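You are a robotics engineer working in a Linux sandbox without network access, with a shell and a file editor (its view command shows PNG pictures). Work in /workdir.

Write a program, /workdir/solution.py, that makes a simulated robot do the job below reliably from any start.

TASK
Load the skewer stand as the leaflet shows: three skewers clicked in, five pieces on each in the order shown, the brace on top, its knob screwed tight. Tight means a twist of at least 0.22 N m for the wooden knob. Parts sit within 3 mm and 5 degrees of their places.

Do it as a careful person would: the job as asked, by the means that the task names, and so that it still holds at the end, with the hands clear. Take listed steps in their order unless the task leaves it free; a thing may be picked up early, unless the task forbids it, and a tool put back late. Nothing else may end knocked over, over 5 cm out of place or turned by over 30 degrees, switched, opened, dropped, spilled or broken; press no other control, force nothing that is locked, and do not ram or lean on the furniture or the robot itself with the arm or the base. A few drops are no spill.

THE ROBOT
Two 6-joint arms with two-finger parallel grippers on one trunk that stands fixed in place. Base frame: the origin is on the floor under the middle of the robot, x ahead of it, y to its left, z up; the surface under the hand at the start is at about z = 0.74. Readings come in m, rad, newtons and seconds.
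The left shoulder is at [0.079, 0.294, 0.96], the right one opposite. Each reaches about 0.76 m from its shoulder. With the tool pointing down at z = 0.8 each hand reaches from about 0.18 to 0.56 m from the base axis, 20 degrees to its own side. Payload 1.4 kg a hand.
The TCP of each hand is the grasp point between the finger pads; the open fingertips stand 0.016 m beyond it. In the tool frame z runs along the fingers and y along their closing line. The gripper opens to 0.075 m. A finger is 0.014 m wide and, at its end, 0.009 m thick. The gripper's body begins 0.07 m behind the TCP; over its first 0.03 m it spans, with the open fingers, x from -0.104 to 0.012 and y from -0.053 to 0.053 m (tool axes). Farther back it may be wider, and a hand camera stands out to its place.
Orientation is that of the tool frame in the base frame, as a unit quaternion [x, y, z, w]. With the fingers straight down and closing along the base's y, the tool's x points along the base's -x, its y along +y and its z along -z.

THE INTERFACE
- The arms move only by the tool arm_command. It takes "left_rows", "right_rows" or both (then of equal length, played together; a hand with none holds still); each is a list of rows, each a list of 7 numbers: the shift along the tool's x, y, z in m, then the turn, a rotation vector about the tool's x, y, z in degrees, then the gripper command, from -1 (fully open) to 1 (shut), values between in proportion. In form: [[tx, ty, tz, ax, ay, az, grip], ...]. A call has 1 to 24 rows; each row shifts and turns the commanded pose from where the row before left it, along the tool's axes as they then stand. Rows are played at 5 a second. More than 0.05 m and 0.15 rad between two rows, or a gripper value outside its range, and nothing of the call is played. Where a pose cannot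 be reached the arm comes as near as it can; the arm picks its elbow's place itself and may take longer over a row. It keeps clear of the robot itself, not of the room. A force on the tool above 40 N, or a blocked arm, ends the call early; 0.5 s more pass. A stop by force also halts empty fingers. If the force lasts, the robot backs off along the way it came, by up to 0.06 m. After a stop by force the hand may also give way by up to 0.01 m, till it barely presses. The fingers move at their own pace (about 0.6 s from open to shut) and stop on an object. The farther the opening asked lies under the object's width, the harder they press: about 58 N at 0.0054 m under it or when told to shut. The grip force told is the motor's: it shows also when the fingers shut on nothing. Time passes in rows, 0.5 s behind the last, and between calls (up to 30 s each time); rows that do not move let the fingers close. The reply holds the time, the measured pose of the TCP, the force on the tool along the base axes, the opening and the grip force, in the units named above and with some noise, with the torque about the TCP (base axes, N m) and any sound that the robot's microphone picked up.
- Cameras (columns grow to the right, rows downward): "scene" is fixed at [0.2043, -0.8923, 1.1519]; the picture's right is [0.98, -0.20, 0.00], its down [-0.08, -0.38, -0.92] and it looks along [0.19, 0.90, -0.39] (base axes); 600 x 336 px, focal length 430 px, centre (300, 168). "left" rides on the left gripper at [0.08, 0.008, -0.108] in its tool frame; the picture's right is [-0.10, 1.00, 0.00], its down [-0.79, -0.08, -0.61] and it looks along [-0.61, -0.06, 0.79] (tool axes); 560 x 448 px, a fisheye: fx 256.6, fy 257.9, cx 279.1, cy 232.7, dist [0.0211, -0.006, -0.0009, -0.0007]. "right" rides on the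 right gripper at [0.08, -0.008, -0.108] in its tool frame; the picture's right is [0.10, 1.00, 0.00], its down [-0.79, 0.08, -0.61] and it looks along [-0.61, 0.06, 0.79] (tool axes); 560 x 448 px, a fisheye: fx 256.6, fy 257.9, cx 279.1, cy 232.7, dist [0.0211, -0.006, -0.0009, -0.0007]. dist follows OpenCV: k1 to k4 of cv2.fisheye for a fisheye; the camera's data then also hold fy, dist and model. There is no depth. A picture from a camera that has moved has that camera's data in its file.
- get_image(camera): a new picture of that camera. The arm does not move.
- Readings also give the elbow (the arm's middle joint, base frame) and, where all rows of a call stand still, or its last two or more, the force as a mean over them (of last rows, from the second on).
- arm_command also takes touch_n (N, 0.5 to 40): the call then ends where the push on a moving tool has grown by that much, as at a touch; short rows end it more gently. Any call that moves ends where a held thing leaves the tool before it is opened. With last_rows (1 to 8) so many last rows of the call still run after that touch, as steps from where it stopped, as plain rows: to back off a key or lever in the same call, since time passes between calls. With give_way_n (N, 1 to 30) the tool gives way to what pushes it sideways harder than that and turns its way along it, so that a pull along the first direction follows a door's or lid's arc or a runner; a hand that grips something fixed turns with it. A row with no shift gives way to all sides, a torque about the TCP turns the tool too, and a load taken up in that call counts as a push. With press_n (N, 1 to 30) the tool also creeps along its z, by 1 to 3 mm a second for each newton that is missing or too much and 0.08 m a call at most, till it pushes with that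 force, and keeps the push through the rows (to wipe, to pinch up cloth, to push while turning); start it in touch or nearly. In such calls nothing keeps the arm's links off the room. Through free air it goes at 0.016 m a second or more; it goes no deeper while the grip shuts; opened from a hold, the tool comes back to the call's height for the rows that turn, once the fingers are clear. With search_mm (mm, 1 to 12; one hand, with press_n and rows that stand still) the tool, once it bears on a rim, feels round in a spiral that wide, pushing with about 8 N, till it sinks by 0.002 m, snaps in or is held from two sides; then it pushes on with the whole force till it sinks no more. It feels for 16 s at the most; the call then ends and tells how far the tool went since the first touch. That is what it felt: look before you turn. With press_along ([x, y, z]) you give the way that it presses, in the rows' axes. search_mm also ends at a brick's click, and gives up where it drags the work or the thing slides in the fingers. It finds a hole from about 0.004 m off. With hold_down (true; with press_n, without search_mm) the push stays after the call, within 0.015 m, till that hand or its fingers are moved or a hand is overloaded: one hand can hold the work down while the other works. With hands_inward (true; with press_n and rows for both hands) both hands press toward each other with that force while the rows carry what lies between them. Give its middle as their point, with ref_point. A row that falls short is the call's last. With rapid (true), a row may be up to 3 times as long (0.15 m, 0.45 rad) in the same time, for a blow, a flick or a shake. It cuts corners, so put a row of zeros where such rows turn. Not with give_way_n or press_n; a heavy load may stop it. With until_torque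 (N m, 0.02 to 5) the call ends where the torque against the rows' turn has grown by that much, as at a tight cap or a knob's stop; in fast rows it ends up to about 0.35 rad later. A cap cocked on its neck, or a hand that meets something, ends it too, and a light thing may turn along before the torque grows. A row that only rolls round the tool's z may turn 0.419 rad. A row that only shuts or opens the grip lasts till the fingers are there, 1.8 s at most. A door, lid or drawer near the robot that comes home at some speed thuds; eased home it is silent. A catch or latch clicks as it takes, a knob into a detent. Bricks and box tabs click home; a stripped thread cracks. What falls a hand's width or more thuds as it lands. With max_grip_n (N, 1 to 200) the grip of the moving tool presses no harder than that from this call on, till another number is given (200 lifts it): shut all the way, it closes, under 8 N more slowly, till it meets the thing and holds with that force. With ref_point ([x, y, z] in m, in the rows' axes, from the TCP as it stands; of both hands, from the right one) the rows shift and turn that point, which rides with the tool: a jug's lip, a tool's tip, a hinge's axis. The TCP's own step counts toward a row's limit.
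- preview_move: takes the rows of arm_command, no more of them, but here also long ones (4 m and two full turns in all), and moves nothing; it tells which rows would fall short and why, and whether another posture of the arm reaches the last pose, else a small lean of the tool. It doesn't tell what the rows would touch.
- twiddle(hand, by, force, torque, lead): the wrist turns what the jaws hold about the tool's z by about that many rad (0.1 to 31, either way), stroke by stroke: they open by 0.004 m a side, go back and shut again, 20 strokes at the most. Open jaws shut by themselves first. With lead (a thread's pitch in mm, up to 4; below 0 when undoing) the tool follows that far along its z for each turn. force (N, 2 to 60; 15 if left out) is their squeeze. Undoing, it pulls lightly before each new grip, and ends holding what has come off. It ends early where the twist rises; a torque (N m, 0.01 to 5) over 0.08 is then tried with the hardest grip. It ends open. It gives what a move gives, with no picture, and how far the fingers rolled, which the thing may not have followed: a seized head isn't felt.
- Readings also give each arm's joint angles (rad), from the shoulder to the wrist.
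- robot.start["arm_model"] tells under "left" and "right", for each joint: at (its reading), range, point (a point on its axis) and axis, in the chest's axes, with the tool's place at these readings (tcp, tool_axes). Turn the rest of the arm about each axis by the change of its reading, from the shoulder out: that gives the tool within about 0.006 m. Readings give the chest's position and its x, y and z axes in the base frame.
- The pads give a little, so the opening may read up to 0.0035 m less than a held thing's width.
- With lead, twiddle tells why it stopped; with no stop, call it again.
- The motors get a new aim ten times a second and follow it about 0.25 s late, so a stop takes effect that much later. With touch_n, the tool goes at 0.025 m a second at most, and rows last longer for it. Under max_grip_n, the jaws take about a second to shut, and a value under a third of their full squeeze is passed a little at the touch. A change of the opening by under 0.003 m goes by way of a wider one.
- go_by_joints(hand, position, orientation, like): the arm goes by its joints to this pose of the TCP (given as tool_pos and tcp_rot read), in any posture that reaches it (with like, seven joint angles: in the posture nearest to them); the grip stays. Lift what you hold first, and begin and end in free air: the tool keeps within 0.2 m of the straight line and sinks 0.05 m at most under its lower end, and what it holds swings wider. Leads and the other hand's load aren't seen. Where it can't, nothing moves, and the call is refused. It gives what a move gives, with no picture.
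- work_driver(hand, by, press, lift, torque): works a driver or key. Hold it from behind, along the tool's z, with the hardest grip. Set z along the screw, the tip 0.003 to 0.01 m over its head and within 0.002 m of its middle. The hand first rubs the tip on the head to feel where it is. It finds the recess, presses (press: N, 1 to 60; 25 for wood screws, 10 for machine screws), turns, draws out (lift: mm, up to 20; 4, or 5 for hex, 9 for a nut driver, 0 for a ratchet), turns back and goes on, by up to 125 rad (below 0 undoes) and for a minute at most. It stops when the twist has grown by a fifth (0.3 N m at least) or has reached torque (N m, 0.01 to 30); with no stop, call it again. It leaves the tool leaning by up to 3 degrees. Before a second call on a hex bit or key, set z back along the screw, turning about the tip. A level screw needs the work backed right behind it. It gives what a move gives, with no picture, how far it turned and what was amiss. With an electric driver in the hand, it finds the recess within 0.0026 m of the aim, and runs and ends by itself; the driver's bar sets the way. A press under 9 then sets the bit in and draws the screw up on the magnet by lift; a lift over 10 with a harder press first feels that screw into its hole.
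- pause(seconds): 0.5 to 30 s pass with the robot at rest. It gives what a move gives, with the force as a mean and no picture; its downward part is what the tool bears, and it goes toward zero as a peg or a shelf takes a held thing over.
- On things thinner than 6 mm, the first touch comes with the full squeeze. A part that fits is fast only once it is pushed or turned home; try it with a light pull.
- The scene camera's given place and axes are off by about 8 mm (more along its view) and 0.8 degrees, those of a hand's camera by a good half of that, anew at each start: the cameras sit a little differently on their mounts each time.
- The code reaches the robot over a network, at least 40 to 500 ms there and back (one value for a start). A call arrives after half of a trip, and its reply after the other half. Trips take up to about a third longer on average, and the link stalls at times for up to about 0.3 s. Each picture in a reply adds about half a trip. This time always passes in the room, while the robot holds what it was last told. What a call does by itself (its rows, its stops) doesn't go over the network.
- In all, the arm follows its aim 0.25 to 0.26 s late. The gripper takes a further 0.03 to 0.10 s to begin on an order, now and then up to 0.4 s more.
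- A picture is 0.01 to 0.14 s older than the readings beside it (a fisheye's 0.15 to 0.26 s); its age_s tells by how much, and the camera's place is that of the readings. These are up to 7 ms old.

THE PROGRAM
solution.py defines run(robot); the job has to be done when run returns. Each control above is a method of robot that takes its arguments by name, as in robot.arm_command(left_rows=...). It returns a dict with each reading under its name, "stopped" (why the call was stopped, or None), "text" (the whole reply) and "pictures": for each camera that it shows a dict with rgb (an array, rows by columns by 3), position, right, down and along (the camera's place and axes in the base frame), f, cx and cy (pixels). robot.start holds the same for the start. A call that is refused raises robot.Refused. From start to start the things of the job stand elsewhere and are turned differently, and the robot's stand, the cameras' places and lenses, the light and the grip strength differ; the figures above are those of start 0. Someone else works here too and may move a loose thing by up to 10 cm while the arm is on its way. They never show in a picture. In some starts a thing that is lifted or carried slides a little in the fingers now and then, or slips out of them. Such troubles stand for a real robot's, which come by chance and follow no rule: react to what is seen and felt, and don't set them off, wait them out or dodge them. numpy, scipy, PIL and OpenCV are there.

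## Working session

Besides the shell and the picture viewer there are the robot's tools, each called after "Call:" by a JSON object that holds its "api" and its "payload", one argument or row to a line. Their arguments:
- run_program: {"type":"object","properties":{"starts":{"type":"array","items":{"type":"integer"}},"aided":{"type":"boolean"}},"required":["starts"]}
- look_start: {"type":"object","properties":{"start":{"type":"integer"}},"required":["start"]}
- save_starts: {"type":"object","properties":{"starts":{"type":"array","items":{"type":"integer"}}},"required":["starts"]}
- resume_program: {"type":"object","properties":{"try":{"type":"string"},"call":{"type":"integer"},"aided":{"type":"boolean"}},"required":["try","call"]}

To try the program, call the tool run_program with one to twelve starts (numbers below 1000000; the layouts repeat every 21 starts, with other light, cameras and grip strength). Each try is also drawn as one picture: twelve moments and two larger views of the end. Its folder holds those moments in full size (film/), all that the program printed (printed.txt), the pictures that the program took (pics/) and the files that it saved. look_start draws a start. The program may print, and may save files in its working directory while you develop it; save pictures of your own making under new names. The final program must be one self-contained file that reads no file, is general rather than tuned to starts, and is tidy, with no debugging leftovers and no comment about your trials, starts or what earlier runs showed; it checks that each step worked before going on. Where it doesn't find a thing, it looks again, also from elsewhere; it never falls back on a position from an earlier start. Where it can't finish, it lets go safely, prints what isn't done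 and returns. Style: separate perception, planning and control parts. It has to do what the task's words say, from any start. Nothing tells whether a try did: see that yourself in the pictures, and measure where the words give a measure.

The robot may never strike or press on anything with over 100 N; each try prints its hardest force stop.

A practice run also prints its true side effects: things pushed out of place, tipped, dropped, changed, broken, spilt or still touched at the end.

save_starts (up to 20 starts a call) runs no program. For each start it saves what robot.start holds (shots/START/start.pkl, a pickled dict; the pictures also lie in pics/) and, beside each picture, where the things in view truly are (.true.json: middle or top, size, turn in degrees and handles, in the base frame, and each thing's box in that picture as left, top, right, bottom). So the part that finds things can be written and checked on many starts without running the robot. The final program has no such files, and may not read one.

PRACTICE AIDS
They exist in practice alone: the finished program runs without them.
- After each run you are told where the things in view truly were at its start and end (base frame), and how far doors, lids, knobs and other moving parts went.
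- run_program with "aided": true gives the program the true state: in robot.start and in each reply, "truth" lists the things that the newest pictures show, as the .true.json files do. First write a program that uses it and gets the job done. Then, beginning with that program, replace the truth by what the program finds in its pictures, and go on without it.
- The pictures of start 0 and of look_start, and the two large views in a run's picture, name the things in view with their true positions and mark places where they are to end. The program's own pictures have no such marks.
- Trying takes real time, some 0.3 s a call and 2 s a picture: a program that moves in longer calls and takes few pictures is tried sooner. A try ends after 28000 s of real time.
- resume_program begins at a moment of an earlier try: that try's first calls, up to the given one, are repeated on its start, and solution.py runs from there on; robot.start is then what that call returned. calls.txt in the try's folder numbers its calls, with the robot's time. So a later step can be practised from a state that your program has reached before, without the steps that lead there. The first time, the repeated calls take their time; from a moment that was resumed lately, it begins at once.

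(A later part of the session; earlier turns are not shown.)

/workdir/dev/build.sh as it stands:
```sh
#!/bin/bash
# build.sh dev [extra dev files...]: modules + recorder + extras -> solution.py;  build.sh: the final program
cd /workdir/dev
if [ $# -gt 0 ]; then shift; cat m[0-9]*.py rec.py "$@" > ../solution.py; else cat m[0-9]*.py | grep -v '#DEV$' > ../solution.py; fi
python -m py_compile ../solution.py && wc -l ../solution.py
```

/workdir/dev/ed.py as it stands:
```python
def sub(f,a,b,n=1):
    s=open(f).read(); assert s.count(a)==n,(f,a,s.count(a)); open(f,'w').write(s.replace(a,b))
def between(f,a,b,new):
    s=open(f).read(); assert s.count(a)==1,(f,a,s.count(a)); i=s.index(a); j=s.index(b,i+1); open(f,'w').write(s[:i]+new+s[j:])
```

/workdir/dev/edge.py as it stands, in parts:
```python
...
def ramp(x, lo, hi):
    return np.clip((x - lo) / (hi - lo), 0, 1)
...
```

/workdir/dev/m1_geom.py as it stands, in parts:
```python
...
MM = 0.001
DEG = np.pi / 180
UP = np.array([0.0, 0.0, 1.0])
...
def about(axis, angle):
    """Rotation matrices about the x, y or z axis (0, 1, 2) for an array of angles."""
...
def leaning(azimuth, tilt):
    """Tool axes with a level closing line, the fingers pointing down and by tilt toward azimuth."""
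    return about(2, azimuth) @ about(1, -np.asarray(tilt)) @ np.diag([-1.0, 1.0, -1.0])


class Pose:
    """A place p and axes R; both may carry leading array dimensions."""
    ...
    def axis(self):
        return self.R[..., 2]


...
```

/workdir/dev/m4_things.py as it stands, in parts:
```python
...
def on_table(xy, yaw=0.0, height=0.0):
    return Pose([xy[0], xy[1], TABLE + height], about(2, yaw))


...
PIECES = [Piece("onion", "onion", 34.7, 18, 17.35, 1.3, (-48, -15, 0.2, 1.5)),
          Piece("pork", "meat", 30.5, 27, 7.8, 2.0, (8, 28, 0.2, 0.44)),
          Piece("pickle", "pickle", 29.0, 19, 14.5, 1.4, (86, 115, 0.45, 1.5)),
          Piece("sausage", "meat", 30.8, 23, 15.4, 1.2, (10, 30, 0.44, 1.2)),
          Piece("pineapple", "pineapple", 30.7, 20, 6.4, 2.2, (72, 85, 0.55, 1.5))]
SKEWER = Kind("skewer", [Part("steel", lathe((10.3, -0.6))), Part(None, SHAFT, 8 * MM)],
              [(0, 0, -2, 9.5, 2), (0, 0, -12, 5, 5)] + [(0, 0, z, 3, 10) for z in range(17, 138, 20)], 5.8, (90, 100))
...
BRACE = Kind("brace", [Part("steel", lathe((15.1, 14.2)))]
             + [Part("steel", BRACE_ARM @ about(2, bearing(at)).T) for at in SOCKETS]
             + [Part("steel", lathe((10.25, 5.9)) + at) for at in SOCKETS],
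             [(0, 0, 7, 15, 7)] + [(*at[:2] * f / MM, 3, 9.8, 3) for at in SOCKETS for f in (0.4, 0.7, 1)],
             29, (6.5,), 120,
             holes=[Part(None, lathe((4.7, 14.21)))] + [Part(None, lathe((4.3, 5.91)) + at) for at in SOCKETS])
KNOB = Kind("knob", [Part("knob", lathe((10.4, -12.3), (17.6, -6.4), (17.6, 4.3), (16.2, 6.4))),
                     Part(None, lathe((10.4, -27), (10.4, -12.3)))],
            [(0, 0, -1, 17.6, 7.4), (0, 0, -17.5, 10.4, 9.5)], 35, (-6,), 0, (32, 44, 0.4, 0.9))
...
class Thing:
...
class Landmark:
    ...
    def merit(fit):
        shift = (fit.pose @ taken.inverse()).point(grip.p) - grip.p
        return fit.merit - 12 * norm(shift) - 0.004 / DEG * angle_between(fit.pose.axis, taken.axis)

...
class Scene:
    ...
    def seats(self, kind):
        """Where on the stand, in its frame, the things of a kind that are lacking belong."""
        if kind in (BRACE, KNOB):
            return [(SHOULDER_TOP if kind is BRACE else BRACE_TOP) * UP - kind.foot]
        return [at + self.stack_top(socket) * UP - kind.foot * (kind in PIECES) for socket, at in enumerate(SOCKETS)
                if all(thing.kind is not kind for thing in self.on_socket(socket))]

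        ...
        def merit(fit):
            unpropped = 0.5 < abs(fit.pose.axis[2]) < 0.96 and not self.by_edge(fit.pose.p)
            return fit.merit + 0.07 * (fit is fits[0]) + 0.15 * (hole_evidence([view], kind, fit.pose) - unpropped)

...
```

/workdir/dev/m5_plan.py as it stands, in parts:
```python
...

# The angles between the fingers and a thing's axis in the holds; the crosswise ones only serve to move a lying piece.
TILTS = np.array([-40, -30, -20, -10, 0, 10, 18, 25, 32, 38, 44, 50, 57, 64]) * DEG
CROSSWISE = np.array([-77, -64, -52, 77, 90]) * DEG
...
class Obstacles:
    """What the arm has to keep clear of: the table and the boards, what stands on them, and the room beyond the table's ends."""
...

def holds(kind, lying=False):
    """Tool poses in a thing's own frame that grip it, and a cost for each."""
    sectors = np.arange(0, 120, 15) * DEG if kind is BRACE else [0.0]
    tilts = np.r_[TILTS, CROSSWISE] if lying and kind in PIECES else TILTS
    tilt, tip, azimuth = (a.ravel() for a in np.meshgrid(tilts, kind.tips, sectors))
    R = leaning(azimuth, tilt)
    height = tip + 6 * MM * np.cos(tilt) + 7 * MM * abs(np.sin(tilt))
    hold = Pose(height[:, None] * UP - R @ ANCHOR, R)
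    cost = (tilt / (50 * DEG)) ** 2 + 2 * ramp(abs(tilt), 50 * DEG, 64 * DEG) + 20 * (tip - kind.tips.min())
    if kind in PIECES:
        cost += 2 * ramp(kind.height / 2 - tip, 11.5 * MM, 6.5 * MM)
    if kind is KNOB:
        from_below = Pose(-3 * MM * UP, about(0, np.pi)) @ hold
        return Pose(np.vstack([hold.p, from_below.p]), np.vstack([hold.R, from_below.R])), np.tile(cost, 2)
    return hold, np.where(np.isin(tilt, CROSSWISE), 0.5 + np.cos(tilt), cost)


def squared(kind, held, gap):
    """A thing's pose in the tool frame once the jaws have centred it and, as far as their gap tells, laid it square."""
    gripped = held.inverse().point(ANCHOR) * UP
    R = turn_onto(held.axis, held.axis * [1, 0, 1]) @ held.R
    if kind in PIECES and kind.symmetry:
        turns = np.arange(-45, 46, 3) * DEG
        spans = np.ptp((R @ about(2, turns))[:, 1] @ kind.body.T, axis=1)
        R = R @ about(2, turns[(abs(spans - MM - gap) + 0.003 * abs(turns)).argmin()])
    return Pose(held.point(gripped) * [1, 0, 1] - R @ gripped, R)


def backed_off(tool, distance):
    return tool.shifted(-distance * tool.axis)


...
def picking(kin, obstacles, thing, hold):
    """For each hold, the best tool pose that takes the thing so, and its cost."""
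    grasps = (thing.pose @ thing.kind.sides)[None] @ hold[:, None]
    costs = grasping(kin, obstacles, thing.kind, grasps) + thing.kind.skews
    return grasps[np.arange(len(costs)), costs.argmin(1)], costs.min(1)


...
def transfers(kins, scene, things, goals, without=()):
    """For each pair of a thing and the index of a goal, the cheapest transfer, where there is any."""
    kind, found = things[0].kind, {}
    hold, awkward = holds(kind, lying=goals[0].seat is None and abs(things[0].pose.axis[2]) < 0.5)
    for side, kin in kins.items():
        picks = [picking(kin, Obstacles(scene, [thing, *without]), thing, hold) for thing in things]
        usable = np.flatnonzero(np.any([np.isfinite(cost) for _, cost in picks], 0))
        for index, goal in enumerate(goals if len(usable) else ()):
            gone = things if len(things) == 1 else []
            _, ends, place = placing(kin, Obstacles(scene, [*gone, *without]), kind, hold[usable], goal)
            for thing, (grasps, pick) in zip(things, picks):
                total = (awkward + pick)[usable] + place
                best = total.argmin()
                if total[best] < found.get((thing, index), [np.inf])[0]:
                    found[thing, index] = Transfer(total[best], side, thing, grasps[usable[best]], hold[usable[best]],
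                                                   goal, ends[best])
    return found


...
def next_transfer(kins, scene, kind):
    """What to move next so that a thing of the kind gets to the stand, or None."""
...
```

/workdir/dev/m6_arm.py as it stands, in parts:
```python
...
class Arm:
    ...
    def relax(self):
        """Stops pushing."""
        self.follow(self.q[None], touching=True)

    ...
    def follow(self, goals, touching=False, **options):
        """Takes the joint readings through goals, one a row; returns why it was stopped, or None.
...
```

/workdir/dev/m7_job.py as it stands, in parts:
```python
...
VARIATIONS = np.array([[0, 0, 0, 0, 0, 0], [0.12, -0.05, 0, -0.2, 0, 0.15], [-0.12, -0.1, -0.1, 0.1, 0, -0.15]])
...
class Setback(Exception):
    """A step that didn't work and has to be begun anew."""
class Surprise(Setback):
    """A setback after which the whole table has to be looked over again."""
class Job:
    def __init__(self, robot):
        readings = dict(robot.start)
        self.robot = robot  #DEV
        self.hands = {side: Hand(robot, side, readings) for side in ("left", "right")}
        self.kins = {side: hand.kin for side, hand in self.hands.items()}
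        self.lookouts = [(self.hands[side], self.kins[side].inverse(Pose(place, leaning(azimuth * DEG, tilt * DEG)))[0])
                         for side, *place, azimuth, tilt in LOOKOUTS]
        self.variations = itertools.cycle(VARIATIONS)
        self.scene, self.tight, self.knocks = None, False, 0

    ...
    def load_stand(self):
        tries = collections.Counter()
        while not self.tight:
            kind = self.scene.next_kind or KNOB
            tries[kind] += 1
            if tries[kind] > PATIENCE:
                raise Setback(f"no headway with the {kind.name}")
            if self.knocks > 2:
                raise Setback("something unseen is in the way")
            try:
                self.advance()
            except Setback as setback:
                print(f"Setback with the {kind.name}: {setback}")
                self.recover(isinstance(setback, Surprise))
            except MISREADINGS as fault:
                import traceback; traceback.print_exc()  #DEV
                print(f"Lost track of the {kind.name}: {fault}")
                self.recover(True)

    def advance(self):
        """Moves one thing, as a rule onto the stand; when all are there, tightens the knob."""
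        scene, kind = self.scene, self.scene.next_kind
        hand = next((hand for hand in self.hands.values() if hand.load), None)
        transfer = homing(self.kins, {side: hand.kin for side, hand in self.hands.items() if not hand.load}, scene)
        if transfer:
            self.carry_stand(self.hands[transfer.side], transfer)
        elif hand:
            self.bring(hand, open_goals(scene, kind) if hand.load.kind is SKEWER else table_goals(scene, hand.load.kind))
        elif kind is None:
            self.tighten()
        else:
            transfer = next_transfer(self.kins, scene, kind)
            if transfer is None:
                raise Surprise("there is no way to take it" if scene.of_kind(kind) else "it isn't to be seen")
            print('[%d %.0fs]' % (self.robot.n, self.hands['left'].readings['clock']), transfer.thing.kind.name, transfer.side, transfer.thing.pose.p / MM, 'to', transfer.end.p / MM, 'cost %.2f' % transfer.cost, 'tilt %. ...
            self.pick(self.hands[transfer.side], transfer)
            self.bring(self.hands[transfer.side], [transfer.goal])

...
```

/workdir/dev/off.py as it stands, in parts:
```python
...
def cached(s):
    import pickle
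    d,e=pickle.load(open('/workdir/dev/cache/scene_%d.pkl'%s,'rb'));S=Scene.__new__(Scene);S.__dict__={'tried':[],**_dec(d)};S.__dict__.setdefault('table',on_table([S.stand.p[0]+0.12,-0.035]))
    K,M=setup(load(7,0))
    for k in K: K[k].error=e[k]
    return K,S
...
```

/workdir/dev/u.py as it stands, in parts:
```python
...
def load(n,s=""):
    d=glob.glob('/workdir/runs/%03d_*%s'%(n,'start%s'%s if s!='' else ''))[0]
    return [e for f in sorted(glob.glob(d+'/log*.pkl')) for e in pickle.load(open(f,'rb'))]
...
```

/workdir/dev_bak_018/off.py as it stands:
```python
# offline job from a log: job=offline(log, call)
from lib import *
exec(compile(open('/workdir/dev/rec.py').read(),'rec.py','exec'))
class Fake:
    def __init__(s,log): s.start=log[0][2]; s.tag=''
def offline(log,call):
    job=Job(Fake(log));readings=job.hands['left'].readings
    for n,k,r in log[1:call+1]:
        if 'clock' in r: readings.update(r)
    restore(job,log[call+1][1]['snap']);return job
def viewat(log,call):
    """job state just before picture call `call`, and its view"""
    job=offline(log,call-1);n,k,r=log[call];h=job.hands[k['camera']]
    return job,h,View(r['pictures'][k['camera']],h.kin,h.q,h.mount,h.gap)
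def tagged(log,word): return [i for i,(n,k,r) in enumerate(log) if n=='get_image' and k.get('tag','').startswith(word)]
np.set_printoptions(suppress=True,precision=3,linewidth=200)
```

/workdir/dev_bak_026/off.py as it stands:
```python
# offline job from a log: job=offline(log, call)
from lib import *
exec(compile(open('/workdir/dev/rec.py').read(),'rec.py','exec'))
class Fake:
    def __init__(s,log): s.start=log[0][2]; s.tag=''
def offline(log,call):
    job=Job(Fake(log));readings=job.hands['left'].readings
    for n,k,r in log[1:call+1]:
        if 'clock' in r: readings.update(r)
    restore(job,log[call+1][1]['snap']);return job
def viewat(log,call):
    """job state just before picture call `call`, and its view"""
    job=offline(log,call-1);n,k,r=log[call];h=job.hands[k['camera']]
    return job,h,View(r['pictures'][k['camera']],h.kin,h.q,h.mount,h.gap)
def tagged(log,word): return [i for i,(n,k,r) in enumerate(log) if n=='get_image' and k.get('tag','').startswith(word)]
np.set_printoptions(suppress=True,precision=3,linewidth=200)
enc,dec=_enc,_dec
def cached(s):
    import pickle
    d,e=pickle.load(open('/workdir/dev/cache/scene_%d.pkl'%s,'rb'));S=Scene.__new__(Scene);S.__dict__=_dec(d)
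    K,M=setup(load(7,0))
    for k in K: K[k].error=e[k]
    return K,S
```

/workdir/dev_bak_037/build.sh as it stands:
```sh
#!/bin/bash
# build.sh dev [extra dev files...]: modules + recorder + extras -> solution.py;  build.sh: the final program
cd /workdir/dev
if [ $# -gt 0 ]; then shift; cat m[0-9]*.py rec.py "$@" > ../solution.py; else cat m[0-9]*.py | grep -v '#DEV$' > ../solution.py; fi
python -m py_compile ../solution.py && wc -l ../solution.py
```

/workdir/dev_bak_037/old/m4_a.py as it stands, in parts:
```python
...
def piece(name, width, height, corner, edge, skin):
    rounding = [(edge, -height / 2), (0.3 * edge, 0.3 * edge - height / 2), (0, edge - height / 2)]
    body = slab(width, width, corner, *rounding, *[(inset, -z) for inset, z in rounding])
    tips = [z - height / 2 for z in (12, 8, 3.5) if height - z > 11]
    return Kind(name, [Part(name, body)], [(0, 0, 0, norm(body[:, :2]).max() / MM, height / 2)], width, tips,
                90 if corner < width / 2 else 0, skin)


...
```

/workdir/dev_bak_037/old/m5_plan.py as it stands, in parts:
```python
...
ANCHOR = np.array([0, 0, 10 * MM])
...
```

```bash
cd /workdir/dev; cat t78.py; grep -nE "^\[|Setback|survey|search|new |gone|Not done" ../runs/034_start219/printed.txt | sed -n '18,60p' | cut -c1-150
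```

```text
from off import *
K,S=cached(2);k=K['left'];print(k.low,k.high,k.base,k.links,k.flange.p)
S.loose=[]
for x in (0.69,0.71,0.73,0.75,0.77):
    t=Thing(PIECES[1],on_table([x,0.235],148*DEG,0.0135));hold,awk=holds(t.kind)
    g,c=picking(k,Obstacles(S),t,hold);ok=np.isfinite(c)
    print(x,[(round(np.arcsin(-h.R[2,0])/DEG),round(float(cc),1)) for h,cc in zip([hold[i] for i in np.flatnonzero(ok)],c[ok])])
for tilt in (38,44,50,57,64,70):
  print(tilt,end=' ')
  for x in (0.71,0.73,0.75,0.77,0.79):
    R=leaning(-5*DEG,tilt*DEG);T=Pose([x,0.235,TABLE+0.018]-R@ANCHOR,R);q,room=k.readings_for(T)
    print('| room %.2f elbow %.2f floor %.0f'%(room,q[2],Obstacles(S).arm_gaps(k,q,hand_spheres(.045))[0]/MM),end='')
  print()
19:[24 32s] skewer right [ 572.41 -356.38  774.5 ] to [494.82 -19.46 770.5 ] cost 0.25 tilt 25 hold 25
44:[55 108s] skewer right [ 563.49 -301.83  774.5 ] to [397.98 -73.41 770.5 ] cost 0.25 tilt 25 hold 25
64:[75 140s] skewer right [ 580.91 -410.34  774.5 ] to [ 493.12 -130.3   770.5 ] cost 0.35 tilt 25 hold 25
89:[104 184s] onion left [471.97 358.67 748.41] to [397.98 -73.41 840.5 ] cost 1.49 tilt 32 hold 32
109:[125 224s] onion right [355.36 195.65 760.22] to [ 493.12 -130.3   840.5 ] cost 1.51 tilt 32 hold 32
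110:    new pickle [316.72 310.67 754.04] tilt 28 score 1.11 1
111:    new pork [438.4  301.5  753.27] tilt 0 score 0.95 1
130:[157 280s] onion left [632.86 320.64 749.1 ] to [494.82 -19.46 840.5 ] cost 1.96 tilt 38 hold 38
147:[177 318s] pork left [438.4  301.5  753.27] to [397.98 -73.41 836.  ] cost 1.35 tilt 32 hold 32
151:Setback with the pork: it isn't where it was
152:[179 326s] pork left [512.01 265.48 764.75] to [397.98 -73.41 836.  ] cost 1.02 tilt 32 hold 32
172:[199 363s] pork left [680.01 251.55 753.32] to [494.82 -19.46 836.  ] cost 2.81 tilt 44 hold 44
173:    new pork [723.79 238.49 752.6 ] tilt 0 score 0.94 1
176:Setback with the pork: it lies otherwise than it seemed
177:[201 369s] pork right [622.43 -20.56 753.09] to [ 493.12 -130.3   836.  ] cost 3.81 tilt 44 hold 44
200:[224 422s] pork left [704.14 246.93 757.65] to [494.82 -19.46 836.  ] cost 4.04 tilt 44 hold 44
203:Setback with the pork: it lies otherwise than it seemed
204:Setback with the pork: there is no way to take it
206:    new pickle [566.68 249.88 760.47] tilt 0 score 1.20 4
207:    new sausage [486.38 190.79 762.6 ] tilt 0 score 1.17 4
208:    new pineapple [607.17 130.56 760.47] tilt 0 score 1.15 4
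209:    new sausage [417.97 260.9  762.22] tilt 0 score 1.12 4
210:    new pineapple [549.48 329.52 750.07] tilt 0 score 1.09 4
211:    new pickle [388.32 333.44 748.21] tilt 0 score 1.02 4
212:    new pineapple [514.06  72.74 755.02] tilt 15 score 0.98 4
213:    new pickle [312.84 280.11 755.22] tilt 24 score 0.87 4
214:    new pork [728.56 231.18 753.48] tilt 0 score 0.87 4
215:    new sausage [321.46 349.14 751.82] tilt 0 score 0.80 3
216:    new knob [ 619.47 -169.04  766.3 ] tilt 0 score 1.01 4
217:search 252 12 {'skewer': 0, 'onion': 0, 'pork': 1, 'pickle': 3, 'sausage': 3, 'pineapple': 3, 'brace': 1, 'knob': 1}
218:Setback with the pork: there is no way to take it
220:    new sausage [487.41 191.09 761.57] tilt 0 score 1.16 4
221:    new pickle [567.07 250.18 759.92] tilt 0 score 1.14 4
222:    new pineapple [607.88 130.29 759.74] tilt 0 score 1.12 4
223:    new sausage [417.48 261.29 762.26] tilt 0 score 1.20 3
224:    new pineapple [549.2  330.36 749.98] tilt 0 score 1.01 4
225:    new pineapple [514.22  73.13 754.78] tilt 16 score 0.96 4
226:    new pickle [388.16 333.55 747.69] tilt 0 score 0.93 4
227:    new pickle [313.01 280.4  755.83] tilt 30 score 0.92 4
228:    new pork [729.67 231.48 752.81] tilt 0 score 0.88 4
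229:    new sausage [321.49 349.88 752.06] tilt 0 score 0.70 3
230:    new knob [ 620.   -168.9   766.05] tilt 0 score 0.94 4
231:search 277 12 {'skewer': 0, 'onion': 0, 'pork': 1, 'pickle': 3, 'sausage': 3, 'pineapple': 3, 'brace': 1, 'knob': 1}
```

```bash
cd /workdir/dev; python3 t78.py; cat > _a.py <<'EOF'
import json,glob,numpy as np
D=[]
for s in list(range(0,21)):
    seen={}
    for f in glob.glob('/workdir/shots/%d/pics/*.true.json'%s):
        j=json.load(open(f));j=j if isinstance(j,list) else j.get('things',j)
        for t in j:
            m=t.get('middle')
            if m and any(w in t['name'] for w in ('piece','cube','chunk','knob')): seen[tuple(np.round(m,3))]=t['name']
    d=sorted([(round(min(np.hypot(p[0]-0.06,p[1]-y) for y in (0.3,-0.3)),3),n[:5]) for p,n in seen.items()])[::-1]
    print(s,len(seen),[(float(a),b) for a,b in d[:4]])
EOF
python3 _a.py
```

```text
[-2.583 -1.536  0.035 -1.536  0.035 -2.059] [3.019 2.059 3.054 1.536 3.107 2.059] [0.06  0.3   0.919] [[ 0.02  -0.     0.041]
 [ 0.     0.     0.264]
 [ 0.245 -0.     0.06 ]
 [ 0.     0.    -0.074]] [-0.044 -0.    -0.166]
0.69 [(38, 4.4), (44, 0.9), (50, 0.2), (38, 3.7), (44, 0.9), (50, 0.3), (38, 3.8), (44, 1.0)]
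0.71 [(44, 3.2), (50, 0.9), (44, 3.1), (50, 1.0), (44, 3.2)]
0.73 []
0.75 []
0.77 []
38 | room -0.07 elbow 0.24 floor 10| room -0.23 elbow 0.24 floor 9| room -0.39 elbow 0.24 floor 8| room -0.55 elbow 0.24 floor 8| room -0.70 elbow 0.24 floor 7
44 | room 0.12 elbow 0.72 floor 10| room -0.04 elbow 0.24 floor 10| room -0.20 elbow 0.24 floor 9| room -0.36 elbow 0.24 floor 9| room -0.52 elbow 0.24 floor 9
50 | room 0.28 elbow 0.99 floor -4| room 0.13 elbow 0.73 floor -4| room -0.03 elbow 0.24 floor -4| room -0.19 elbow 0.24 floor -4| room -0.35 elbow 0.24 floor -3
57 | room 0.46 elbow 1.19 floor -23| room 0.30 elbow 1.00 floor -23| room 0.14 elbow 0.76 floor -23| room -0.02 elbow 0.24 floor -23| room -0.18 elbow 0.24 floor -22
64 | room 0.59 elbow 1.33 floor -32| room 0.43 elbow 1.17 floor -32| room 0.28 elbow 0.98 floor -32| room 0.12 elbow 0.72 floor -32| room -0.04 elbow 0.24 floor -31
70 | room 0.68 elbow 1.40 floor -48| room 0.52 elbow 1.26 floor -48| room 0.36 elbow 1.09 floor -48| room 0.21 elbow 0.88 floor -48| room 0.05 elbow 0.55 floor -48
0 0 []
1 0 []
2 0 []
3 0 []
4 0 []
5 0 []
6 0 []
7 0 []
8 0 []
9 0 []
10 0 []
11 0 []
12 0 []
13 0 []
14 0 []
15 0 []
16 0 []
17 0 []
18 0 []
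19 0 []
20 0 []
```

```bash
cd /workdir/dev; cat > _e.py <<'EOF'
from ed import *
between('m5_plan.py','def holds(kind','def squared','''def holds(kind, makeshift=False):
    """Tool poses in a thing's own frame that grip it, and a cost for each.

    Makeshift holds, crosswise or with the very fingertips, only serve to move a piece to a better place on the table.
    """
    sectors = np.arange(0, 120, 15) * DEG if kind is BRACE else [0.0]
    tilts, shorts = (np.r_[TILTS, CROSSWISE], [0, 7 * MM]) if makeshift and kind in PIECES else (TILTS, [0.0])
    tilt, tip, azimuth, short = (a.ravel() for a in np.meshgrid(tilts, kind.tips, sectors, shorts))
    R = leaning(azimuth, tilt)
    height = tip + 6 * MM * np.cos(tilt) + 7 * MM * abs(np.sin(tilt))
    hold = backed_off(Pose(height[:, None] * UP - R @ ANCHOR, R), short[:, None])
    cost = (tilt / (50 * DEG)) ** 2 + 2 * ramp(abs(tilt), 50 * DEG, 64 * DEG) + 20 * (tip - kind.tips.min())
    if kind is KNOB:
        from_below = Pose(-3 * MM * UP, about(0, np.pi)) @ hold
        return Pose(np.vstack([hold.p, from_below.p]), np.vstack([hold.R, from_below.R])), np.tile(cost, 2)
    if kind in PIECES:
        covered = kind.height / 2 - tip - short * np.cos(tilt)
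        cost = np.where(np.isin(tilt, CROSSWISE), 0.5 + np.cos(tilt), cost) + 2 * (short > 0)
        return hold[covered > 5 * MM], (cost + 2 * ramp(covered, 11.5 * MM, 6.5 * MM))[covered > 5 * MM]
    return hold, cost


''')
sub('m5_plan.py','holds(kind, lying=goals[0].seat is None and abs(things[0].pose.axis[2]) < 0.5)','holds(kind, makeshift=goals[0].seat is None)')
sub('m5_plan.py','''# The angles between the fingers and a thing's axis in the holds; the crosswise ones only serve to move a lying piece.
TILTS = np.array([-40, -30, -20, -10, 0, 10, 18, 25, 32, 38, 44, 50, 57, 64]) * DEG''','''# The angles between the fingers and a thing's axis in the holds.
TILTS = np.array([-40, -30, -20, -10, 0, 10, 18, 25, 32, 38, 44, 48, 52, 57, 64]) * DEG''')
EOF
python3 _e.py; cat > t78.py <<'EOF'
from off import *
K,S=cached(2);k=K['left']
S.loose=[]
for kind in PIECES:
  for x in (0.71,0.72,0.73,0.74,0.75):
    t=Thing(kind,on_table([x,0.235],148*DEG,kind.height/2));hold,awk=holds(t.kind,True)
    g,c=picking(k,Obstacles(S),t,hold);c=c+awk;i=c.argmin()
    print(kind.name[:4],x,'%.0f: %.1f'%(np.arcsin(-hold.R[i,2,0])/DEG,c[i]),end=' | ')
  print()
S.fitted=[Thing(SKEWER,Pose(at)) for at in S.seats(SKEWER)];S.fitted+=[Thing(PIECES[0],Pose(at)) for at in S.seats(PIECES[0])]
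S.loose=[Thing(PIECES[1],on_table([0.729,0.231],148*DEG,0.0135))];t=time.time();tr=next_transfer(K,S,PIECES[1]);print(tr.cost,tr.end.p,time.time()-t)
EOF
python3 t78.py
```

```text
onio 0.71 44: 2.2 | onio 0.72 48: 5.6 | onio 0.73 48: 6.5 | onio 0.74 -40: inf | onio 0.75 -40: inf | 
pork 0.71 52: 2.2 | pork 0.72 52: 3.0 | pork 0.73 52: 5.6 | pork 0.74 -40: inf | pork 0.75 -40: inf | 
pick 0.71 44: 2.2 | pick 0.72 48: 3.9 | pick 0.73 48: 5.2 | pick 0.74 -40: inf | pick 0.75 -40: inf | 
saus 0.71 48: 1.7 | saus 0.72 48: 2.3 | saus 0.73 48: 3.6 | saus 0.74 -40: inf | saus 0.75 -40: inf | 
pine 0.71 48: 2.6 | pine 0.72 52: 4.4 | pine 0.73 52: 7.2 | pine 0.74 -40: inf | pine 0.75 -40: inf | 
5.251586500102235 [ 0.407 -0.079  0.836] 4.69645619392395
```

```bash
cd /workdir/dev; cat > _e.py <<'EOF'
from ed import *
sub('m7_job.py','''            if self.knocks > 2:
''','''            if self.blanks > len(VARIATIONS):
                raise Setback(f"no {kind.name} is to be had")
            if self.knocks > 2:
''')
sub('m7_job.py','self.scene, self.tight, self.knocks = None, False, 0','self.scene, self.tight, self.knocks, self.blanks = None, False, 0, 0')
sub('m7_job.py','''            if transfer is None:
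                raise Surprise("there''','''            self.blanks = 0 if transfer else self.blanks + 1
            if transfer is None:
                raise Surprise("there''')
EOF
python3 _e.py; ./build.sh dev
cat ov.sh
```

```text
2408 ../solution.py
#!/bin/bash
# incidents of a run: ov.sh 034_start219
for d in "$@"; do echo "== $d"; grep -nE -B1 "^Setback|^Lost|heard: [^s]" /workdir/runs/$d/printed.txt | grep -E "Setback|Lost|heard" | cut -c1-110 | head -${N:-14}; done
```

Call:
{"api": "run_program", "payload": {
  "starts": [223,229,219,210]
}}

```text
start 223: the program ran to its end; ended at 1171 s after 594 calls; force stops 0; side effects: none; picture: runs/039_start223/film.png
truly, at the start (base frame, m): skewer stand middle [0.365, -0.12, 0.831], turned -90.0 degrees; three-armed brace middle [0.307, -0.516, 0.753], turned -16.0 degrees; red onion piece middle [0.417, 0.28, 0.749], turned 132.0 degrees; red onion piece middle [0.498, 0.298, 0.749], turned -90.0 degrees; red onion piece middle [0.254, 0.149, 0.759], turned -78.0 degrees; pork cube middle [0.561, 0.262, 0.753], turned 130.0 degrees; pork cube middle [0.526, -0.068, 0.753], turned 154.0 degrees; pork cube middle [0.217, -0.023, 0.753], turned 171.0 degrees; pickle chunk middle [0.201, 0.245, 0.749], turned 21.0 degrees; pickle chunk middle [0.569, 0.192, 0.749], turned 89.0 degrees; pickle chunk middle [0.338, 0.269, 0.754], turned -146.0 degrees; smoked sausage chunk middle [0.246, 0.3, 0.751], turned -113.0 degrees; smoked sausage chunk middle [0.52, 0.177, 0.761], turned 164.0 degrees; smoked sausage chunk middle [0.428, 0.026, 0.751], turned 105.0 degrees; pineapple chunk middle [0.488, 0.123, 0.76], turned -141.0 degrees; pineapple chunk middle [0.261, 0.206, 0.76],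 turned -94.0 degrees
truly, at the end (base frame, m): skewer stand middle [0.365, -0.12, 0.831], turned -90.0 degrees; three-armed brace middle [0.373, -0.134, 0.902], turned 31.0 degrees; red onion piece middle [0.301, -0.12, 0.779], turned -176.0 degrees; red onion piece middle [0.397, -0.065, 0.779], turned -128.0 degrees; red onion piece middle [0.396, -0.176, 0.779], turned -145.0 degrees; pork cube middle [0.302, -0.121, 0.802], turned 57.0 degrees; pork cube middle [0.396, -0.064, 0.802], turned 139.0 degrees; pork cube middle [0.396, -0.175, 0.802], turned 88.0 degrees; pickle chunk middle [0.3, -0.12, 0.825], turned 18.0 degrees; pickle chunk middle [0.398, -0.176, 0.825], turned 7.0 degrees; pickle chunk middle [0.397, -0.064, 0.825], turned 116.0 degrees; smoked sausage chunk middle [0.301, -0.119, 0.846], turned 83.0 degrees; smoked sausage chunk middle [0.397, -0.063, 0.846], turned 98.0 degrees; smoked sausage chunk middle [0.397, -0.175, 0.846], turned 39.0 degrees; pineapple chunk middle [0.301, -0.119, 0.867], turned -151.0 degrees; pineapple chunk middle [0.397, -0.176, 0.867], turned -164.0 degrees
  lowered 27.6 of 31.5 off [ 1.11 -0.7 ] F [ 0.5 -0.1  0.2] gap 27.1
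    stand [0.11 2.16 1.69] [ 0.31 -0.13  0.38] agree 0.73
    shows [ 1.27  0.16 -2.57] [-0.21 -0.97  0.25] agree 0.59
[499 918s] knob right [ 547.41 -469.11  766.74] to [ 361.66 -117.38  944.01] cost 0.19 tilt 18 hold 18
    ways ['1: 0.87', '64: 0.73', '46: 0.74', '1: 0.87']
    examine [-2.28 -1.23  0.72] tilt 1 agree 0.87
    at [ 0.8  -0.17  0.98] [-0.6   0.08  0.44] agree 0.89 short [-2.1   0.28  0.91]
    gap 33.7 held [ 0.57 -0.68  0.38]
    in hand [1.21 0.74 0.17] [-0.31  0.8   5.17] agree 0.84
    stand [0.95 2.61 1.72] [ 0.14 -0.45  0.48] agree 0.69
    miss [3.2  4.94] height 22.0 lean 1.4
      aim [0.58 0.58] twist 0.0 height 9.5
    in hand [0.68 0.84 1.05] [-0.27 25.73 -0.02] agree 0.89
    stand [0.67 2.12 0.96] [ 0.1  -0.38  0.42] agree 0.69
    miss [ 0.34 -1.06] height 9.6 lean 1.0
      aim [ 0.34 -1.06] twist 0.0 height 9.6
      aim [1.21 0.5 ] twist 0.0 height 9.4
      aim [ 0.33 -0.16] twist 0.0 height 10.2
    dipped 3.9 off [0.04 1.42] F [-0.6 -0.8 -0.3]
    thread: below mouth 3.9 then 5.5 [-0.7 -1.3 -1.2]
    stand [0.1  2.72 1.64] [ 0.72 -0.43  0.4 ] agree 0.62
    shows 0.78446597
    stand [3.3  3.97 1.48] [ 0.88 -0.79  0.03] agree 0.47
[521] tighten right angle 3.32 tilt 0 [ 362.15 -116.54  945.44]
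    stroke [ 360.71 -115.2   209.58] F [-0.1  0.4  1.3] M [ 0.13 -0.2   0.03]
    stroke [ 360.01 -114.87  206.55] F [1.3 0.3 1.4] M [0.06 0.06 0.02]
    stroke [ 360.4  -114.65  205.01] F [-2.   0.   0.2] M [ 0.34 -0.5   0.  ]
    stroke [ 360.78 -116.12  204.95] F [-0.7 -1.   0.2] M [ 0.18 -0.35  0.07]
    stroke [ 360.57 -115.27  204.5 ] F [1.4 0.6 0.6] M [0.03 0.11 0.06]
    stroke [ 360.69 -115.23  204.24] F [-1.6 -0.2  1. ] M [ 0.2  -0.26  0.04]
    stroke [ 360.46 -115.1   203.36] F [0.3 0.1 0.4] M [ 0.18 -0.16  0.03]
    stroke [ 360.54 -114.57  203.41] F [-1.1  0.4  0.7] M [ 0.23 -0.3   0.01]
    stroke [ 360.92 -116.28  201.96] F [0.8 1.1 1.6] M [0.01 0.01 0.01]
    stroke [ 360.72 -115.97  202.17] F [1.4 0.8 0.9] M [-0.1   0.22  0.05]
    > 585 stopped in row 14 (right hand): the torque grew by the amount asked; the commanded pose is now the measured on
    stroke [ 360.24 -116.1   201.1 ] F [ 0.2  0.7 -1.1] M [-0.17  0.24 -0.04]
      twist 0.09 [-0.09  0.12  0.05] az 35.0
      twist 0.18 [-0.08  0.12  0.14] az 34.9
      twist 0.28 [-0.13  0.1   0.24] az 34.7
      twist 0.38 [-0.18  0.28  0.34] az 34.1
The stand is loaded and its knob is tight.

start 229: the program ran to its end; ended at 929 s after 547 calls; force stops 0; side effects: none; picture: runs/039_start229/film.png
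truly, at the start (base frame, m): skewer stand middle [0.465, -0.07, 0.831], turned -90.0 degrees; three-armed brace middle [0.402, -0.352, 0.773], turned -92.0 degrees; red onion piece middle [0.416, 0.135, 0.759], turned -91.0 degrees; red onion piece middle [0.31, 0.353, 0.749], turned 73.0 degrees; red onion piece middle [0.367, 0.237, 0.759], turned 171.0 degrees; pork cube middle [0.674, 0.334, 0.753], turned 58.0 degrees; pork cube middle [0.654, 0.203, 0.759], turned 117.0 degrees; pork cube middle [0.536, 0.367, 0.753], turned 20.0 degrees; pickle chunk middle [0.512, 0.073, 0.749], turned -71.0 degrees; pickle chunk middle [0.292, -0.013, 0.749], turned 178.0 degrees; pickle chunk middle [0.368, 0.319, 0.755], turned -92.0 degrees; smoked sausage chunk middle [0.436, 0.244, 0.761], turned 80.0 degrees; smoked sausage chunk middle [0.603, 0.347, 0.751], turned 13.0 degrees; smoked sausage chunk middle [0.539, 0.255, 0.761], turned -170.0 degrees; pineapple chunk middle [0.294, 0.056, 0.75], turned -71.0 degrees; pineapple chunk middle [0.354, 0.135, 0.76], turned -101.0 degrees
truly, at the end (base frame, m): skewer stand middle [0.465, -0.07, 0.831], turned -90.0 degrees; three-armed brace middle [0.449, -0.071, 0.902], turned -90.0 degrees; red onion piece middle [0.496, -0.126, 0.779], turned -107.0 degrees; red onion piece middle [0.4, -0.07, 0.779], turned 2.0 degrees; red onion piece middle [0.497, -0.014, 0.779], turned 174.0 degrees; pork cube middle [0.496, -0.126, 0.802], turned 30.0 degrees; pork cube middle [0.498, -0.014, 0.802], turned 60.0 degrees; pork cube middle [0.401, -0.069, 0.802], turned -16.0 degrees; pickle chunk middle [0.498, -0.015, 0.825], turned -16.0 degrees; pickle chunk middle [0.497, -0.126, 0.825], turned 157.0 degrees; pickle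 chunk middle [0.4, -0.071, 0.825], turned 126.0 degrees; smoked sausage chunk middle [0.498, -0.125, 0.846], turned 36.0 degrees; smoked sausage chunk middle [0.402, -0.07, 0.846], turned -34.0 degrees; smoked sausage chunk middle [0.497, -0.015, 0.846], turned 163.0 degrees; pineapple chunk middle [0.401, -0.07, 0.867], turned -164.0 degrees; pineapple chunk middle [0.497, -0.125, 0.867], turned -150.0 degrees
hort [ 2.33 -1.28  0.02]
    gap 33.7 held [-1.45 -1.35  0.9 ]
    in hand [-2.   -0.1  -0.33] [ 1.28 -0.86 -2.39] agree 0.68
    stand [-1.52  3.55  2.13] [0.23 0.18 0.55] agree 0.54
    miss [0.22 0.52] height 23.4 lean 0.8
      aim [1.75 0.61] twist 0.0 height 7.0
      aim [-0.55  1.08] twist 0.0 height 7.4
      aim [0.43 0.54] twist 0.0 height 7.5
    in hand [-2.36  0.09  0.85] [ 0.79 -0.05 -0.35] agree 0.68
    stand [-2.32  3.34  1.69] [0.35 0.37 0.37] agree 0.54
    miss [-0.01 -0.63] height 7.1 lean 0.8
      aim [-0.01 -0.63] twist 0.0 height 7.1
      aim [0.48 0.95] twist 0.0 height 6.5
      aim [-0.68 -0.47] twist 0.0 height 7.2
      aim [-0.08 -0.15] twist 0.0 height 7.0
    dipped 1.6 off [0.21 1.2 ] F [-1.4 -0.3  0.1]
    thread: below mouth 1.6 then 3.9 [ 0.  -3.  -1.8]
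    pulled 0.7 [-0.1 -2.  -8.1]
    stand [ 4.09 -1.88  2.69] [-0.2  -0.47  0.73] agree 0.51
    shows 0.85638976
    stand [-0.95  0.49  1.69] [ 0.32  0.38 -0.2 ] agree 0.53
[479] tighten right angle 2.44 tilt 20 [472.08 -75.34 945.68]
    stroke [467.96 -70.57 197.34] F [-3.  -3.3 -0.1] M [ 0.58 -0.38  0.06]
    stroke [468.38 -71.97 209.33] F [-0.6 -0.1  1.5] M [-0.04 -0.06  0.03]
    stroke [468.56 -72.27 207.08] F [-0.4 -0.8 -0.1] M [-0.06  0.06  0.04]
    stroke [468.76 -72.55 205.76] F [-1.9 -0.8  0. ] M [-0.02  0.    0.04]
    stroke [468.38 -71.3  205.69] F [-0.4 -1.3 -0.7] M [-0.25  0.3   0.07]
    stroke [468.38 -71.26 206.78] F [-1.8 -1.5  0.6] M [-0.12 -0.04  0.04]
    stroke [469.48 -72.38 204.46] F [-0.4 -1.4 -0.8] M [-0.03 -0.03  0.05]
    stroke [468.51 -72.01 202.64] F [-0.4 -1.  -0.4] M [-0.05  0.09  0.05]
    stroke [468.33 -71.8  202.68] F [-0.3  0.1  0.4] M [-0.25  0.14  0.04]
    stroke [468.66 -71.48 202.69] F [-1.1 -0.2  0.2] M [ 0.04 -0.06  0.05]
    stroke [469.32 -72.17 204.06] F [-0.1 -2.  -0.7] M [-0.15  0.18  0.01]
    stroke [469.08 -71.8  202.24] F [-1.8 -1.7  0.1] M [ 0.19 -0.17  0.06]
    stroke [468.92 -72.   200.01] F [1.5 0.3 1. ] M [-0.15  0.22  0.1 ]
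    stroke [469.15 -71.95 200.54] F [-0.8 -1.1 -0.2] M [ 0.03 -0.12  0.05]
    > 538 stopped in row 18 (right hand): the torque grew by the amount asked; the commanded pose is now the measured on
    stroke [468.54 -73.8  200.81] F [-0.3 -0.7  2.1] M [ 0.29 -0.14 -0.05]
      twist 0.15 [ 0.27 -0.1   0.1 ] az 78.2
      twist 0.22 [ 0.29 -0.07  0.17] az 78.2
      twist 0.32 [0.04 0.   0.27] az 77.8
      twist 0.39 [0.01 0.04 0.34] az 77.2
The stand is loaded and its knob is tight.

start 219: the program ran to its end; ended at 1183 s after 627 calls; force stops 0; side effects: none; picture: runs/039_start219/film.png
truly, at the start (base frame, m): skewer stand middle [0.465, -0.07, 0.831], turned -90.0 degrees; three-armed brace middle [0.419, -0.378, 0.773], turned -80.0 degrees; red onion piece middle [0.47, 0.363, 0.749], turned -130.0 degrees; red onion piece middle [0.632, 0.327, 0.749], turned 4.0 degrees; red onion piece middle [0.354, 0.199, 0.759], turned -78.0 degrees; pork cube middle [0.512, 0.27, 0.763], turned 69.0 degrees; pork cube middle [0.679, 0.258, 0.753], turned 150.0 degrees; pork cube middle [0.625, -0.014, 0.753], turned -56.0 degrees; pickle chunk middle [0.387, 0.336, 0.749], turned -121.0 degrees; pickle chunk middle [0.567, 0.255, 0.759], turned 26.0 degrees; pickle chunk middle [0.311, 0.282, 0.756], turned -12.0 degrees; smoked sausage chunk middle [0.487, 0.195, 0.761], turned -140.0 degrees; smoked sausage chunk middle [0.417, 0.264, 0.761], turned -82.0 degrees; smoked sausage chunk middle [0.32, 0.351, 0.751], turned 57.0 degrees; pineapple chunk middle [0.548, 0.334, 0.75], turned 108.0 degrees; pineapple chunk middle [0.609, 0.136, 0.76], turned 106.0 degrees
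truly, at the end (base frame, m): skewer stand middle [0.465, -0.07, 0.831], turned -90.0 degrees; three-armed brace middle [0.449, -0.071, 0.902], turned -90.0 degrees; red onion piece middle [0.401, -0.07, 0.779], turned -165.0 degrees; red onion piece middle [0.497, -0.015, 0.779], turned -102.0 degrees; red onion piece middle [0.497, -0.126, 0.779], turned -111.0 degrees; pork cube middle [0.401, -0.071, 0.802], turned 73.0 degrees; pork cube middle [0.497, -0.016, 0.802], turned 138.0 degrees; pork cube middle [0.498, -0.125, 0.802], turned -87.0 degrees; pickle chunk middle [0.401, -0.07, 0.825], turned -61.0 degrees; pickle chunk middle [0.497, -0.015, 0.825], turned -1.0 degrees; pickle chunk middle [0.498, -0.125, 0.825], turned -93.0 degrees; smoked sausage chunk middle [0.496, -0.126, 0.846], turned -165.0 degrees; smoked sausage chunk middle [0.498, -0.014, 0.846], turned -115.0 degrees; smoked sausage chunk middle [0.401, -0.069, 0.846], turned -74.0 degrees; pineapple chunk middle [0.402, -0.071, 0.867], turned 134.0 degrees; pineapple chunk middle [0.498, -0.015, 0.867], turned 60.0 degrees
ilt 1 agree 0.72
    at [-0.77  1.94  0.25] [-0.54 -0.65 -0.47] agree 0.75 short [-0.12  3.54 -0.8 ]
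    gap 33.4 held [0.26 0.44 0.17]
    in hand [-2.11  0.19  0.69] [-1.61 11.1  -2.4 ] agree 0.82
    stand [-1.27  4.02  1.2 ] [0.42 0.02 0.  ] agree 0.52
    miss [-0.25  2.9 ] height 21.1 lean 1.9
      aim [-0.64  0.74] twist 0.0 height 11.8
    in hand [-1.45 -0.06 -0.4 ] [-2.71 -0.06  0.15] agree 0.79
    stand [-0.01  2.38  1.33] [ 0.47  0.09 -0.24] agree 0.55
    miss [0.59 0.59] height 12.3 lean 1.4
      aim [0.59 0.59] twist 0.0 height 12.3
      aim [0.68 0.26] twist 0.0 height 12.4
      aim [-1.01 -0.49] twist 0.0 height 12.8
      aim [0.15 0.03] twist 0.0 height 12.0
    dipped 0.9 off [-0.38  1.31] F [-1.4  0.5 -0.4]
    thread: below mouth 0.9 then 5.1 [-0.4 -2.7 -2.1]
    stand [ 1.07 -1.81  2.35] [-0.05 -0.04  0.14] agree 0.60
    shows 0.7706759
    stand [0.75 3.11 1.7 ] [ 0.73 -0.09 -0.41] agree 0.56
[558] tighten right angle 2.44 tilt 15 [462.83 -73.31 945.68]
    stroke [460.37 -70.47 202.16] F [-2.4 -2.   0.5] M [ 0.31 -0.09  0.04]
    stroke [460.97 -72.21 210.78] F [-1.3 -0.6  0.3] M [-0.15 -0.03  0.07]
    stroke [459.27 -69.6  207.78] F [ 1.2 -0.1  2.4] M [-0.07  0.11  0.03]
    stroke [459.11 -70.55 207.65] F [-2.7 -1.3  0. ] M [-0.22  0.24  0.01]
    stroke [459.04 -70.7  207.39] F [ 0.2 -0.5  1.7] M [-0.34  0.34  0.06]
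    stroke [459.32 -71.2  205.89] F [-0.6 -0.1  0. ] M [-0.27  0.24  0.05]
    stroke [459.16 -70.83 205.56] F [0.2 0.9 0.8] M [-0.32  0.27  0.03]
    stroke [458.84 -70.82 205.05] F [1.4 0.8 1.1] M [-0.52  0.44  0.01]
    stroke [459.31 -71.17 203.85] F [-2.1 -1.3  1. ] M [-0.01 -0.06  0.04]
    stroke [459.48 -71.23 203.87] F [0.2 0.7 1.4] M [-0.32  0.28  0.07]
    stroke [458.49 -70.47 202.41] F [-3.4 -2.3 -0.5] M [ 0.32 -0.29  0.04]
    stroke [457.74 -70.63 201.87] F [-4.  -2.9  0.5] M [ 0.39 -0.38  0.03]
    stroke [459.39 -71.94 202.51] F [-1.5 -0.5 -1.1] M [-0.37  0.28  0.04]
    stroke [457.92 -70.2  201.18] F [-1.4  0.3 -0.9] M [-0.39  0.32  0.04]
    > 617 stopped in row 20 (right hand): the torque grew by the amount asked; the commanded pose is now the measured on
    stroke [456.52 -71.68 201.8 ] F [ 0.6 -0.1  0.4] M [-0.13  0.04 -0.04]
      twist 0.14 [ 0.53 -0.25  0.1 ] az 69.6
      twist 0.17 [ 0.26 -0.11  0.13] az 69.6
      twist 0.26 [ 0.07 -0.03  0.22] az 69.3
      twist 0.36 [-0.11  0.04  0.32] az 68.7
      twist 0.38 [0.01 0.   0.34] az 67.6
The stand is loaded and its knob is tight.

start 210: the program ran to its end; ended at 963 s after 562 calls; force stops 0; side effects: none; picture: runs/039_start210/film.png
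truly, at the start (base frame, m): skewer stand middle [0.365, -0.12, 0.831], turned -90.0 degrees; three-armed brace middle [0.282, -0.38, 0.773], turned -94.0 degrees; red onion piece middle [0.273, 0.31, 0.749], turned -139.0 degrees; red onion piece middle [0.554, 0.164, 0.754], turned 95.0 degrees; red onion piece middle [0.523, -0.075, 0.749], turned 141.0 degrees; pork cube middle [0.387, 0.277, 0.753], turned -17.0 degrees; pork cube middle [0.504, 0.086, 0.763], turned -90.0 degrees; pork cube middle [0.433, 0.21, 0.763], turned -72.0 degrees; pickle chunk middle [0.332, 0.233, 0.759], turned 105.0 degrees; pickle chunk middle [0.421, 0.028, 0.749], turned 18.0 degrees; pickle chunk middle [0.501, 0.169, 0.759], turned -7.0 degrees; smoked sausage chunk middle [0.532, 0.03, 0.756], turned -173.0 degrees; smoked sausage chunk middle [0.436, 0.083, 0.761], turned 81.0 degrees; smoked sausage chunk middle [0.444, 0.149, 0.761], turned -100.0 degrees; pineapple chunk middle [0.213, 0.287, 0.75], turned 79.0 degrees; pineapple chunk middle [0.469, 0.277, 0.75], turned -141.0 degrees
truly, at the end (base frame, m): skewer stand middle [0.365, -0.12, 0.831], turned -90.0 degrees; three-armed brace middle [0.349, -0.12, 0.902], turned -89.0 degrees; red onion piece middle [0.301, -0.12, 0.779], turned -77.0 degrees; red onion piece middle [0.397, -0.065, 0.779], turned 35.0 degrees; red onion piece middle [0.398, -0.174, 0.779], turned 28.0 degrees; pork cube middle [0.3, -0.119, 0.802], turned -180.0 degrees; pork cube middle [0.397, -0.174, 0.802], turned -47.0 degrees; pork cube middle [0.396, -0.064, 0.802], turned -122.0 degrees; pickle chunk middle [0.302, -0.119, 0.825], turned 49.0 degrees; pickle chunk middle [0.397, -0.176, 0.825], turned -52.0 degrees; pickle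 chunk middle [0.396, -0.064, 0.825], turned -11.0 degrees; smoked sausage chunk middle [0.397, -0.064, 0.846], turned 172.0 degrees; smoked sausage chunk middle [0.397, -0.176, 0.846], turned 57.0 degrees; smoked sausage chunk middle [0.3, -0.119, 0.846], turned -154.0 degrees; pineapple chunk middle [0.3, -0.12, 0.867], turned -91.0 degrees; pineapple chunk middle [0.396, -0.175, 0.867], turned -149.0 degrees
64 728s] knob right [ 497.45 -216.27  766.61] to [ 359.12 -115.85  944.  ] cost 0.10 tilt 10 hold 10
    ways ['1: 0.73', '1: 0.74', '63: 0.58', '38: 0.67']
    examine [ 2.59  0.51 -0.03] tilt 1 agree 0.73
    at [-0.    1.95  0.9 ] [-0.42 -0.02  1.32] agree 0.80 short [-3.3   1.34 -2.24]
    gap 32.8 held [ 1.37  0.22 -2.23]
    in hand [-0.82  0.32 -0.43] [-0.72 -0.35  0.91] agree 0.89
    stand [-0.13  0.9   1.3 ] [-0.24  0.1   0.48] agree 0.80
    miss [2.44 1.82] height 21.1 lean 0.8
      aim [1.81 0.83] twist 0.0 height 9.1
      aim [1.18 0.32] twist 0.0 height 10.0
      aim [ 0.87 -0.23] twist 0.0 height 10.0
    in hand [-0.83  0.34 -0.39] [-0.49 -0.33 -2.01] agree 0.90
    stand [0.72 1.15 1.33] [-0.18  0.    0.46] agree 0.79
    miss [ 1.51 -0.23] height 10.0 lean 0.6
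      aim [ 1.51 -0.23] twist 0.0 height 10.0
      aim [-0.21 -0.05] twist 0.0 height 10.0
    dipped 3.0 off [0.29 0.4 ] F [-0.7  0.  -0.6]
    thread: below mouth 3.0 then 5.9 [1.7 0.3 1.2]
    stand [5.27 0.33 0.76] [ 0.02 -0.91  0.53] agree 0.73
    shows 0.6336409
    stand [ 1.53 -0.5   1.76] [0.01 0.03 0.15] agree 0.43
[487] tighten right angle 3.49 tilt 0 [ 360.76 -116.39  945.76]
    stroke [ 359.15 -113.57  209.31] F [1.2 1.6 1.8] M [-0.01 -0.01  0.06]
    stroke [ 359.49 -113.82  205.21] F [ 0.3 -0.3  0.9] M [ 0.1  -0.06  0.05]
    stroke [ 359.25 -113.28  203.83] F [ 0.   1.1 -0.6] M [ 0.1  -0.19  0.03]
    stroke [ 358.45 -112.38  204.1 ] F [1.1 1.8 0.1] M [0.06 0.03 0.03]
    stroke [ 359.28 -113.47  202.44] F [ 0.3  1.1 -0.3] M [ 0.12 -0.21  0.  ]
    stroke [ 359.48 -113.94  201.33] F [-0.5  0.8  0.1] M [ 0.13 -0.32  0.03]
    stroke [ 359.14 -113.95  201.19] F [-0.1  1.3 -0.1] M [0.06 0.05 0.06]
    stroke [ 358.96 -114.02  199.77] F [1.8 0.9 0.2] M [ 0.05 -0.16  0.06]
    stroke [ 359.18 -112.8   200.95] F [0.6 0.4 0.5] M [ 0.12 -0.25  0.05]
    stroke [ 359.25 -113.49  199.78] F [0.5 0.6 0. ] M [-0.01 -0.05  0.04]
    > 550 stopped in row 14 (right hand): the torque grew by the amount asked; the commanded pose is now the measured on
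    stroke [ 358.17 -117.63  198.92] F [-0.2  0.7  0.8] M [-0.22 -0.2  -0.09]
      twist 0.15 [-0.16 -0.17  0.06] az 137.1
      twist 0.18 [-0.1  -0.12  0.09] az 137.0
      twist 0.26 [-0.07 -0.08  0.17] az 136.8
      twist 0.33 [-0.03 -0.02  0.24] az 136.6
      twist 0.32 [0.06 0.21 0.23] az 136.0
      twist 0.41 [0.   0.06 0.32] az 135.2
      twist 0.44 [0.04 0.14 0.35] az 134.2
The stand is loaded and its knob is tight.
```

```bash
cd /workdir/dev; ./ov.sh 039_start223 039_start229 039_start219 039_start210; for s in 223 229 219 210; do echo $s $(grep -c "dipped" ../runs/039_start$s/printed.txt) $(grep -c "set down" ../runs/039_start$s/printed.txt); done; du -sh /workdir/runs
```

```text
== 039_start223
248:Setback with the pickle: it lies otherwise than it seemed
252:Setback with the pickle: it lies otherwise than it seemed
328:Setback with the sausage: it isn't where it was
413:Setback with the brace: it slipped out of the jaws
== 039_start229
205:Setback with the pork: it didn't stay in its place
== 039_start219
270:Setback with the pickle: it lies otherwise than it seemed
311:Setback with the pickle: the jaws don't get round it
== 039_start210
112:Setback with the onion: it didn't stay in its place
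223 20 2
229 21 0
219 25 0
210 21 0
2.2G	/workdir/runs
```

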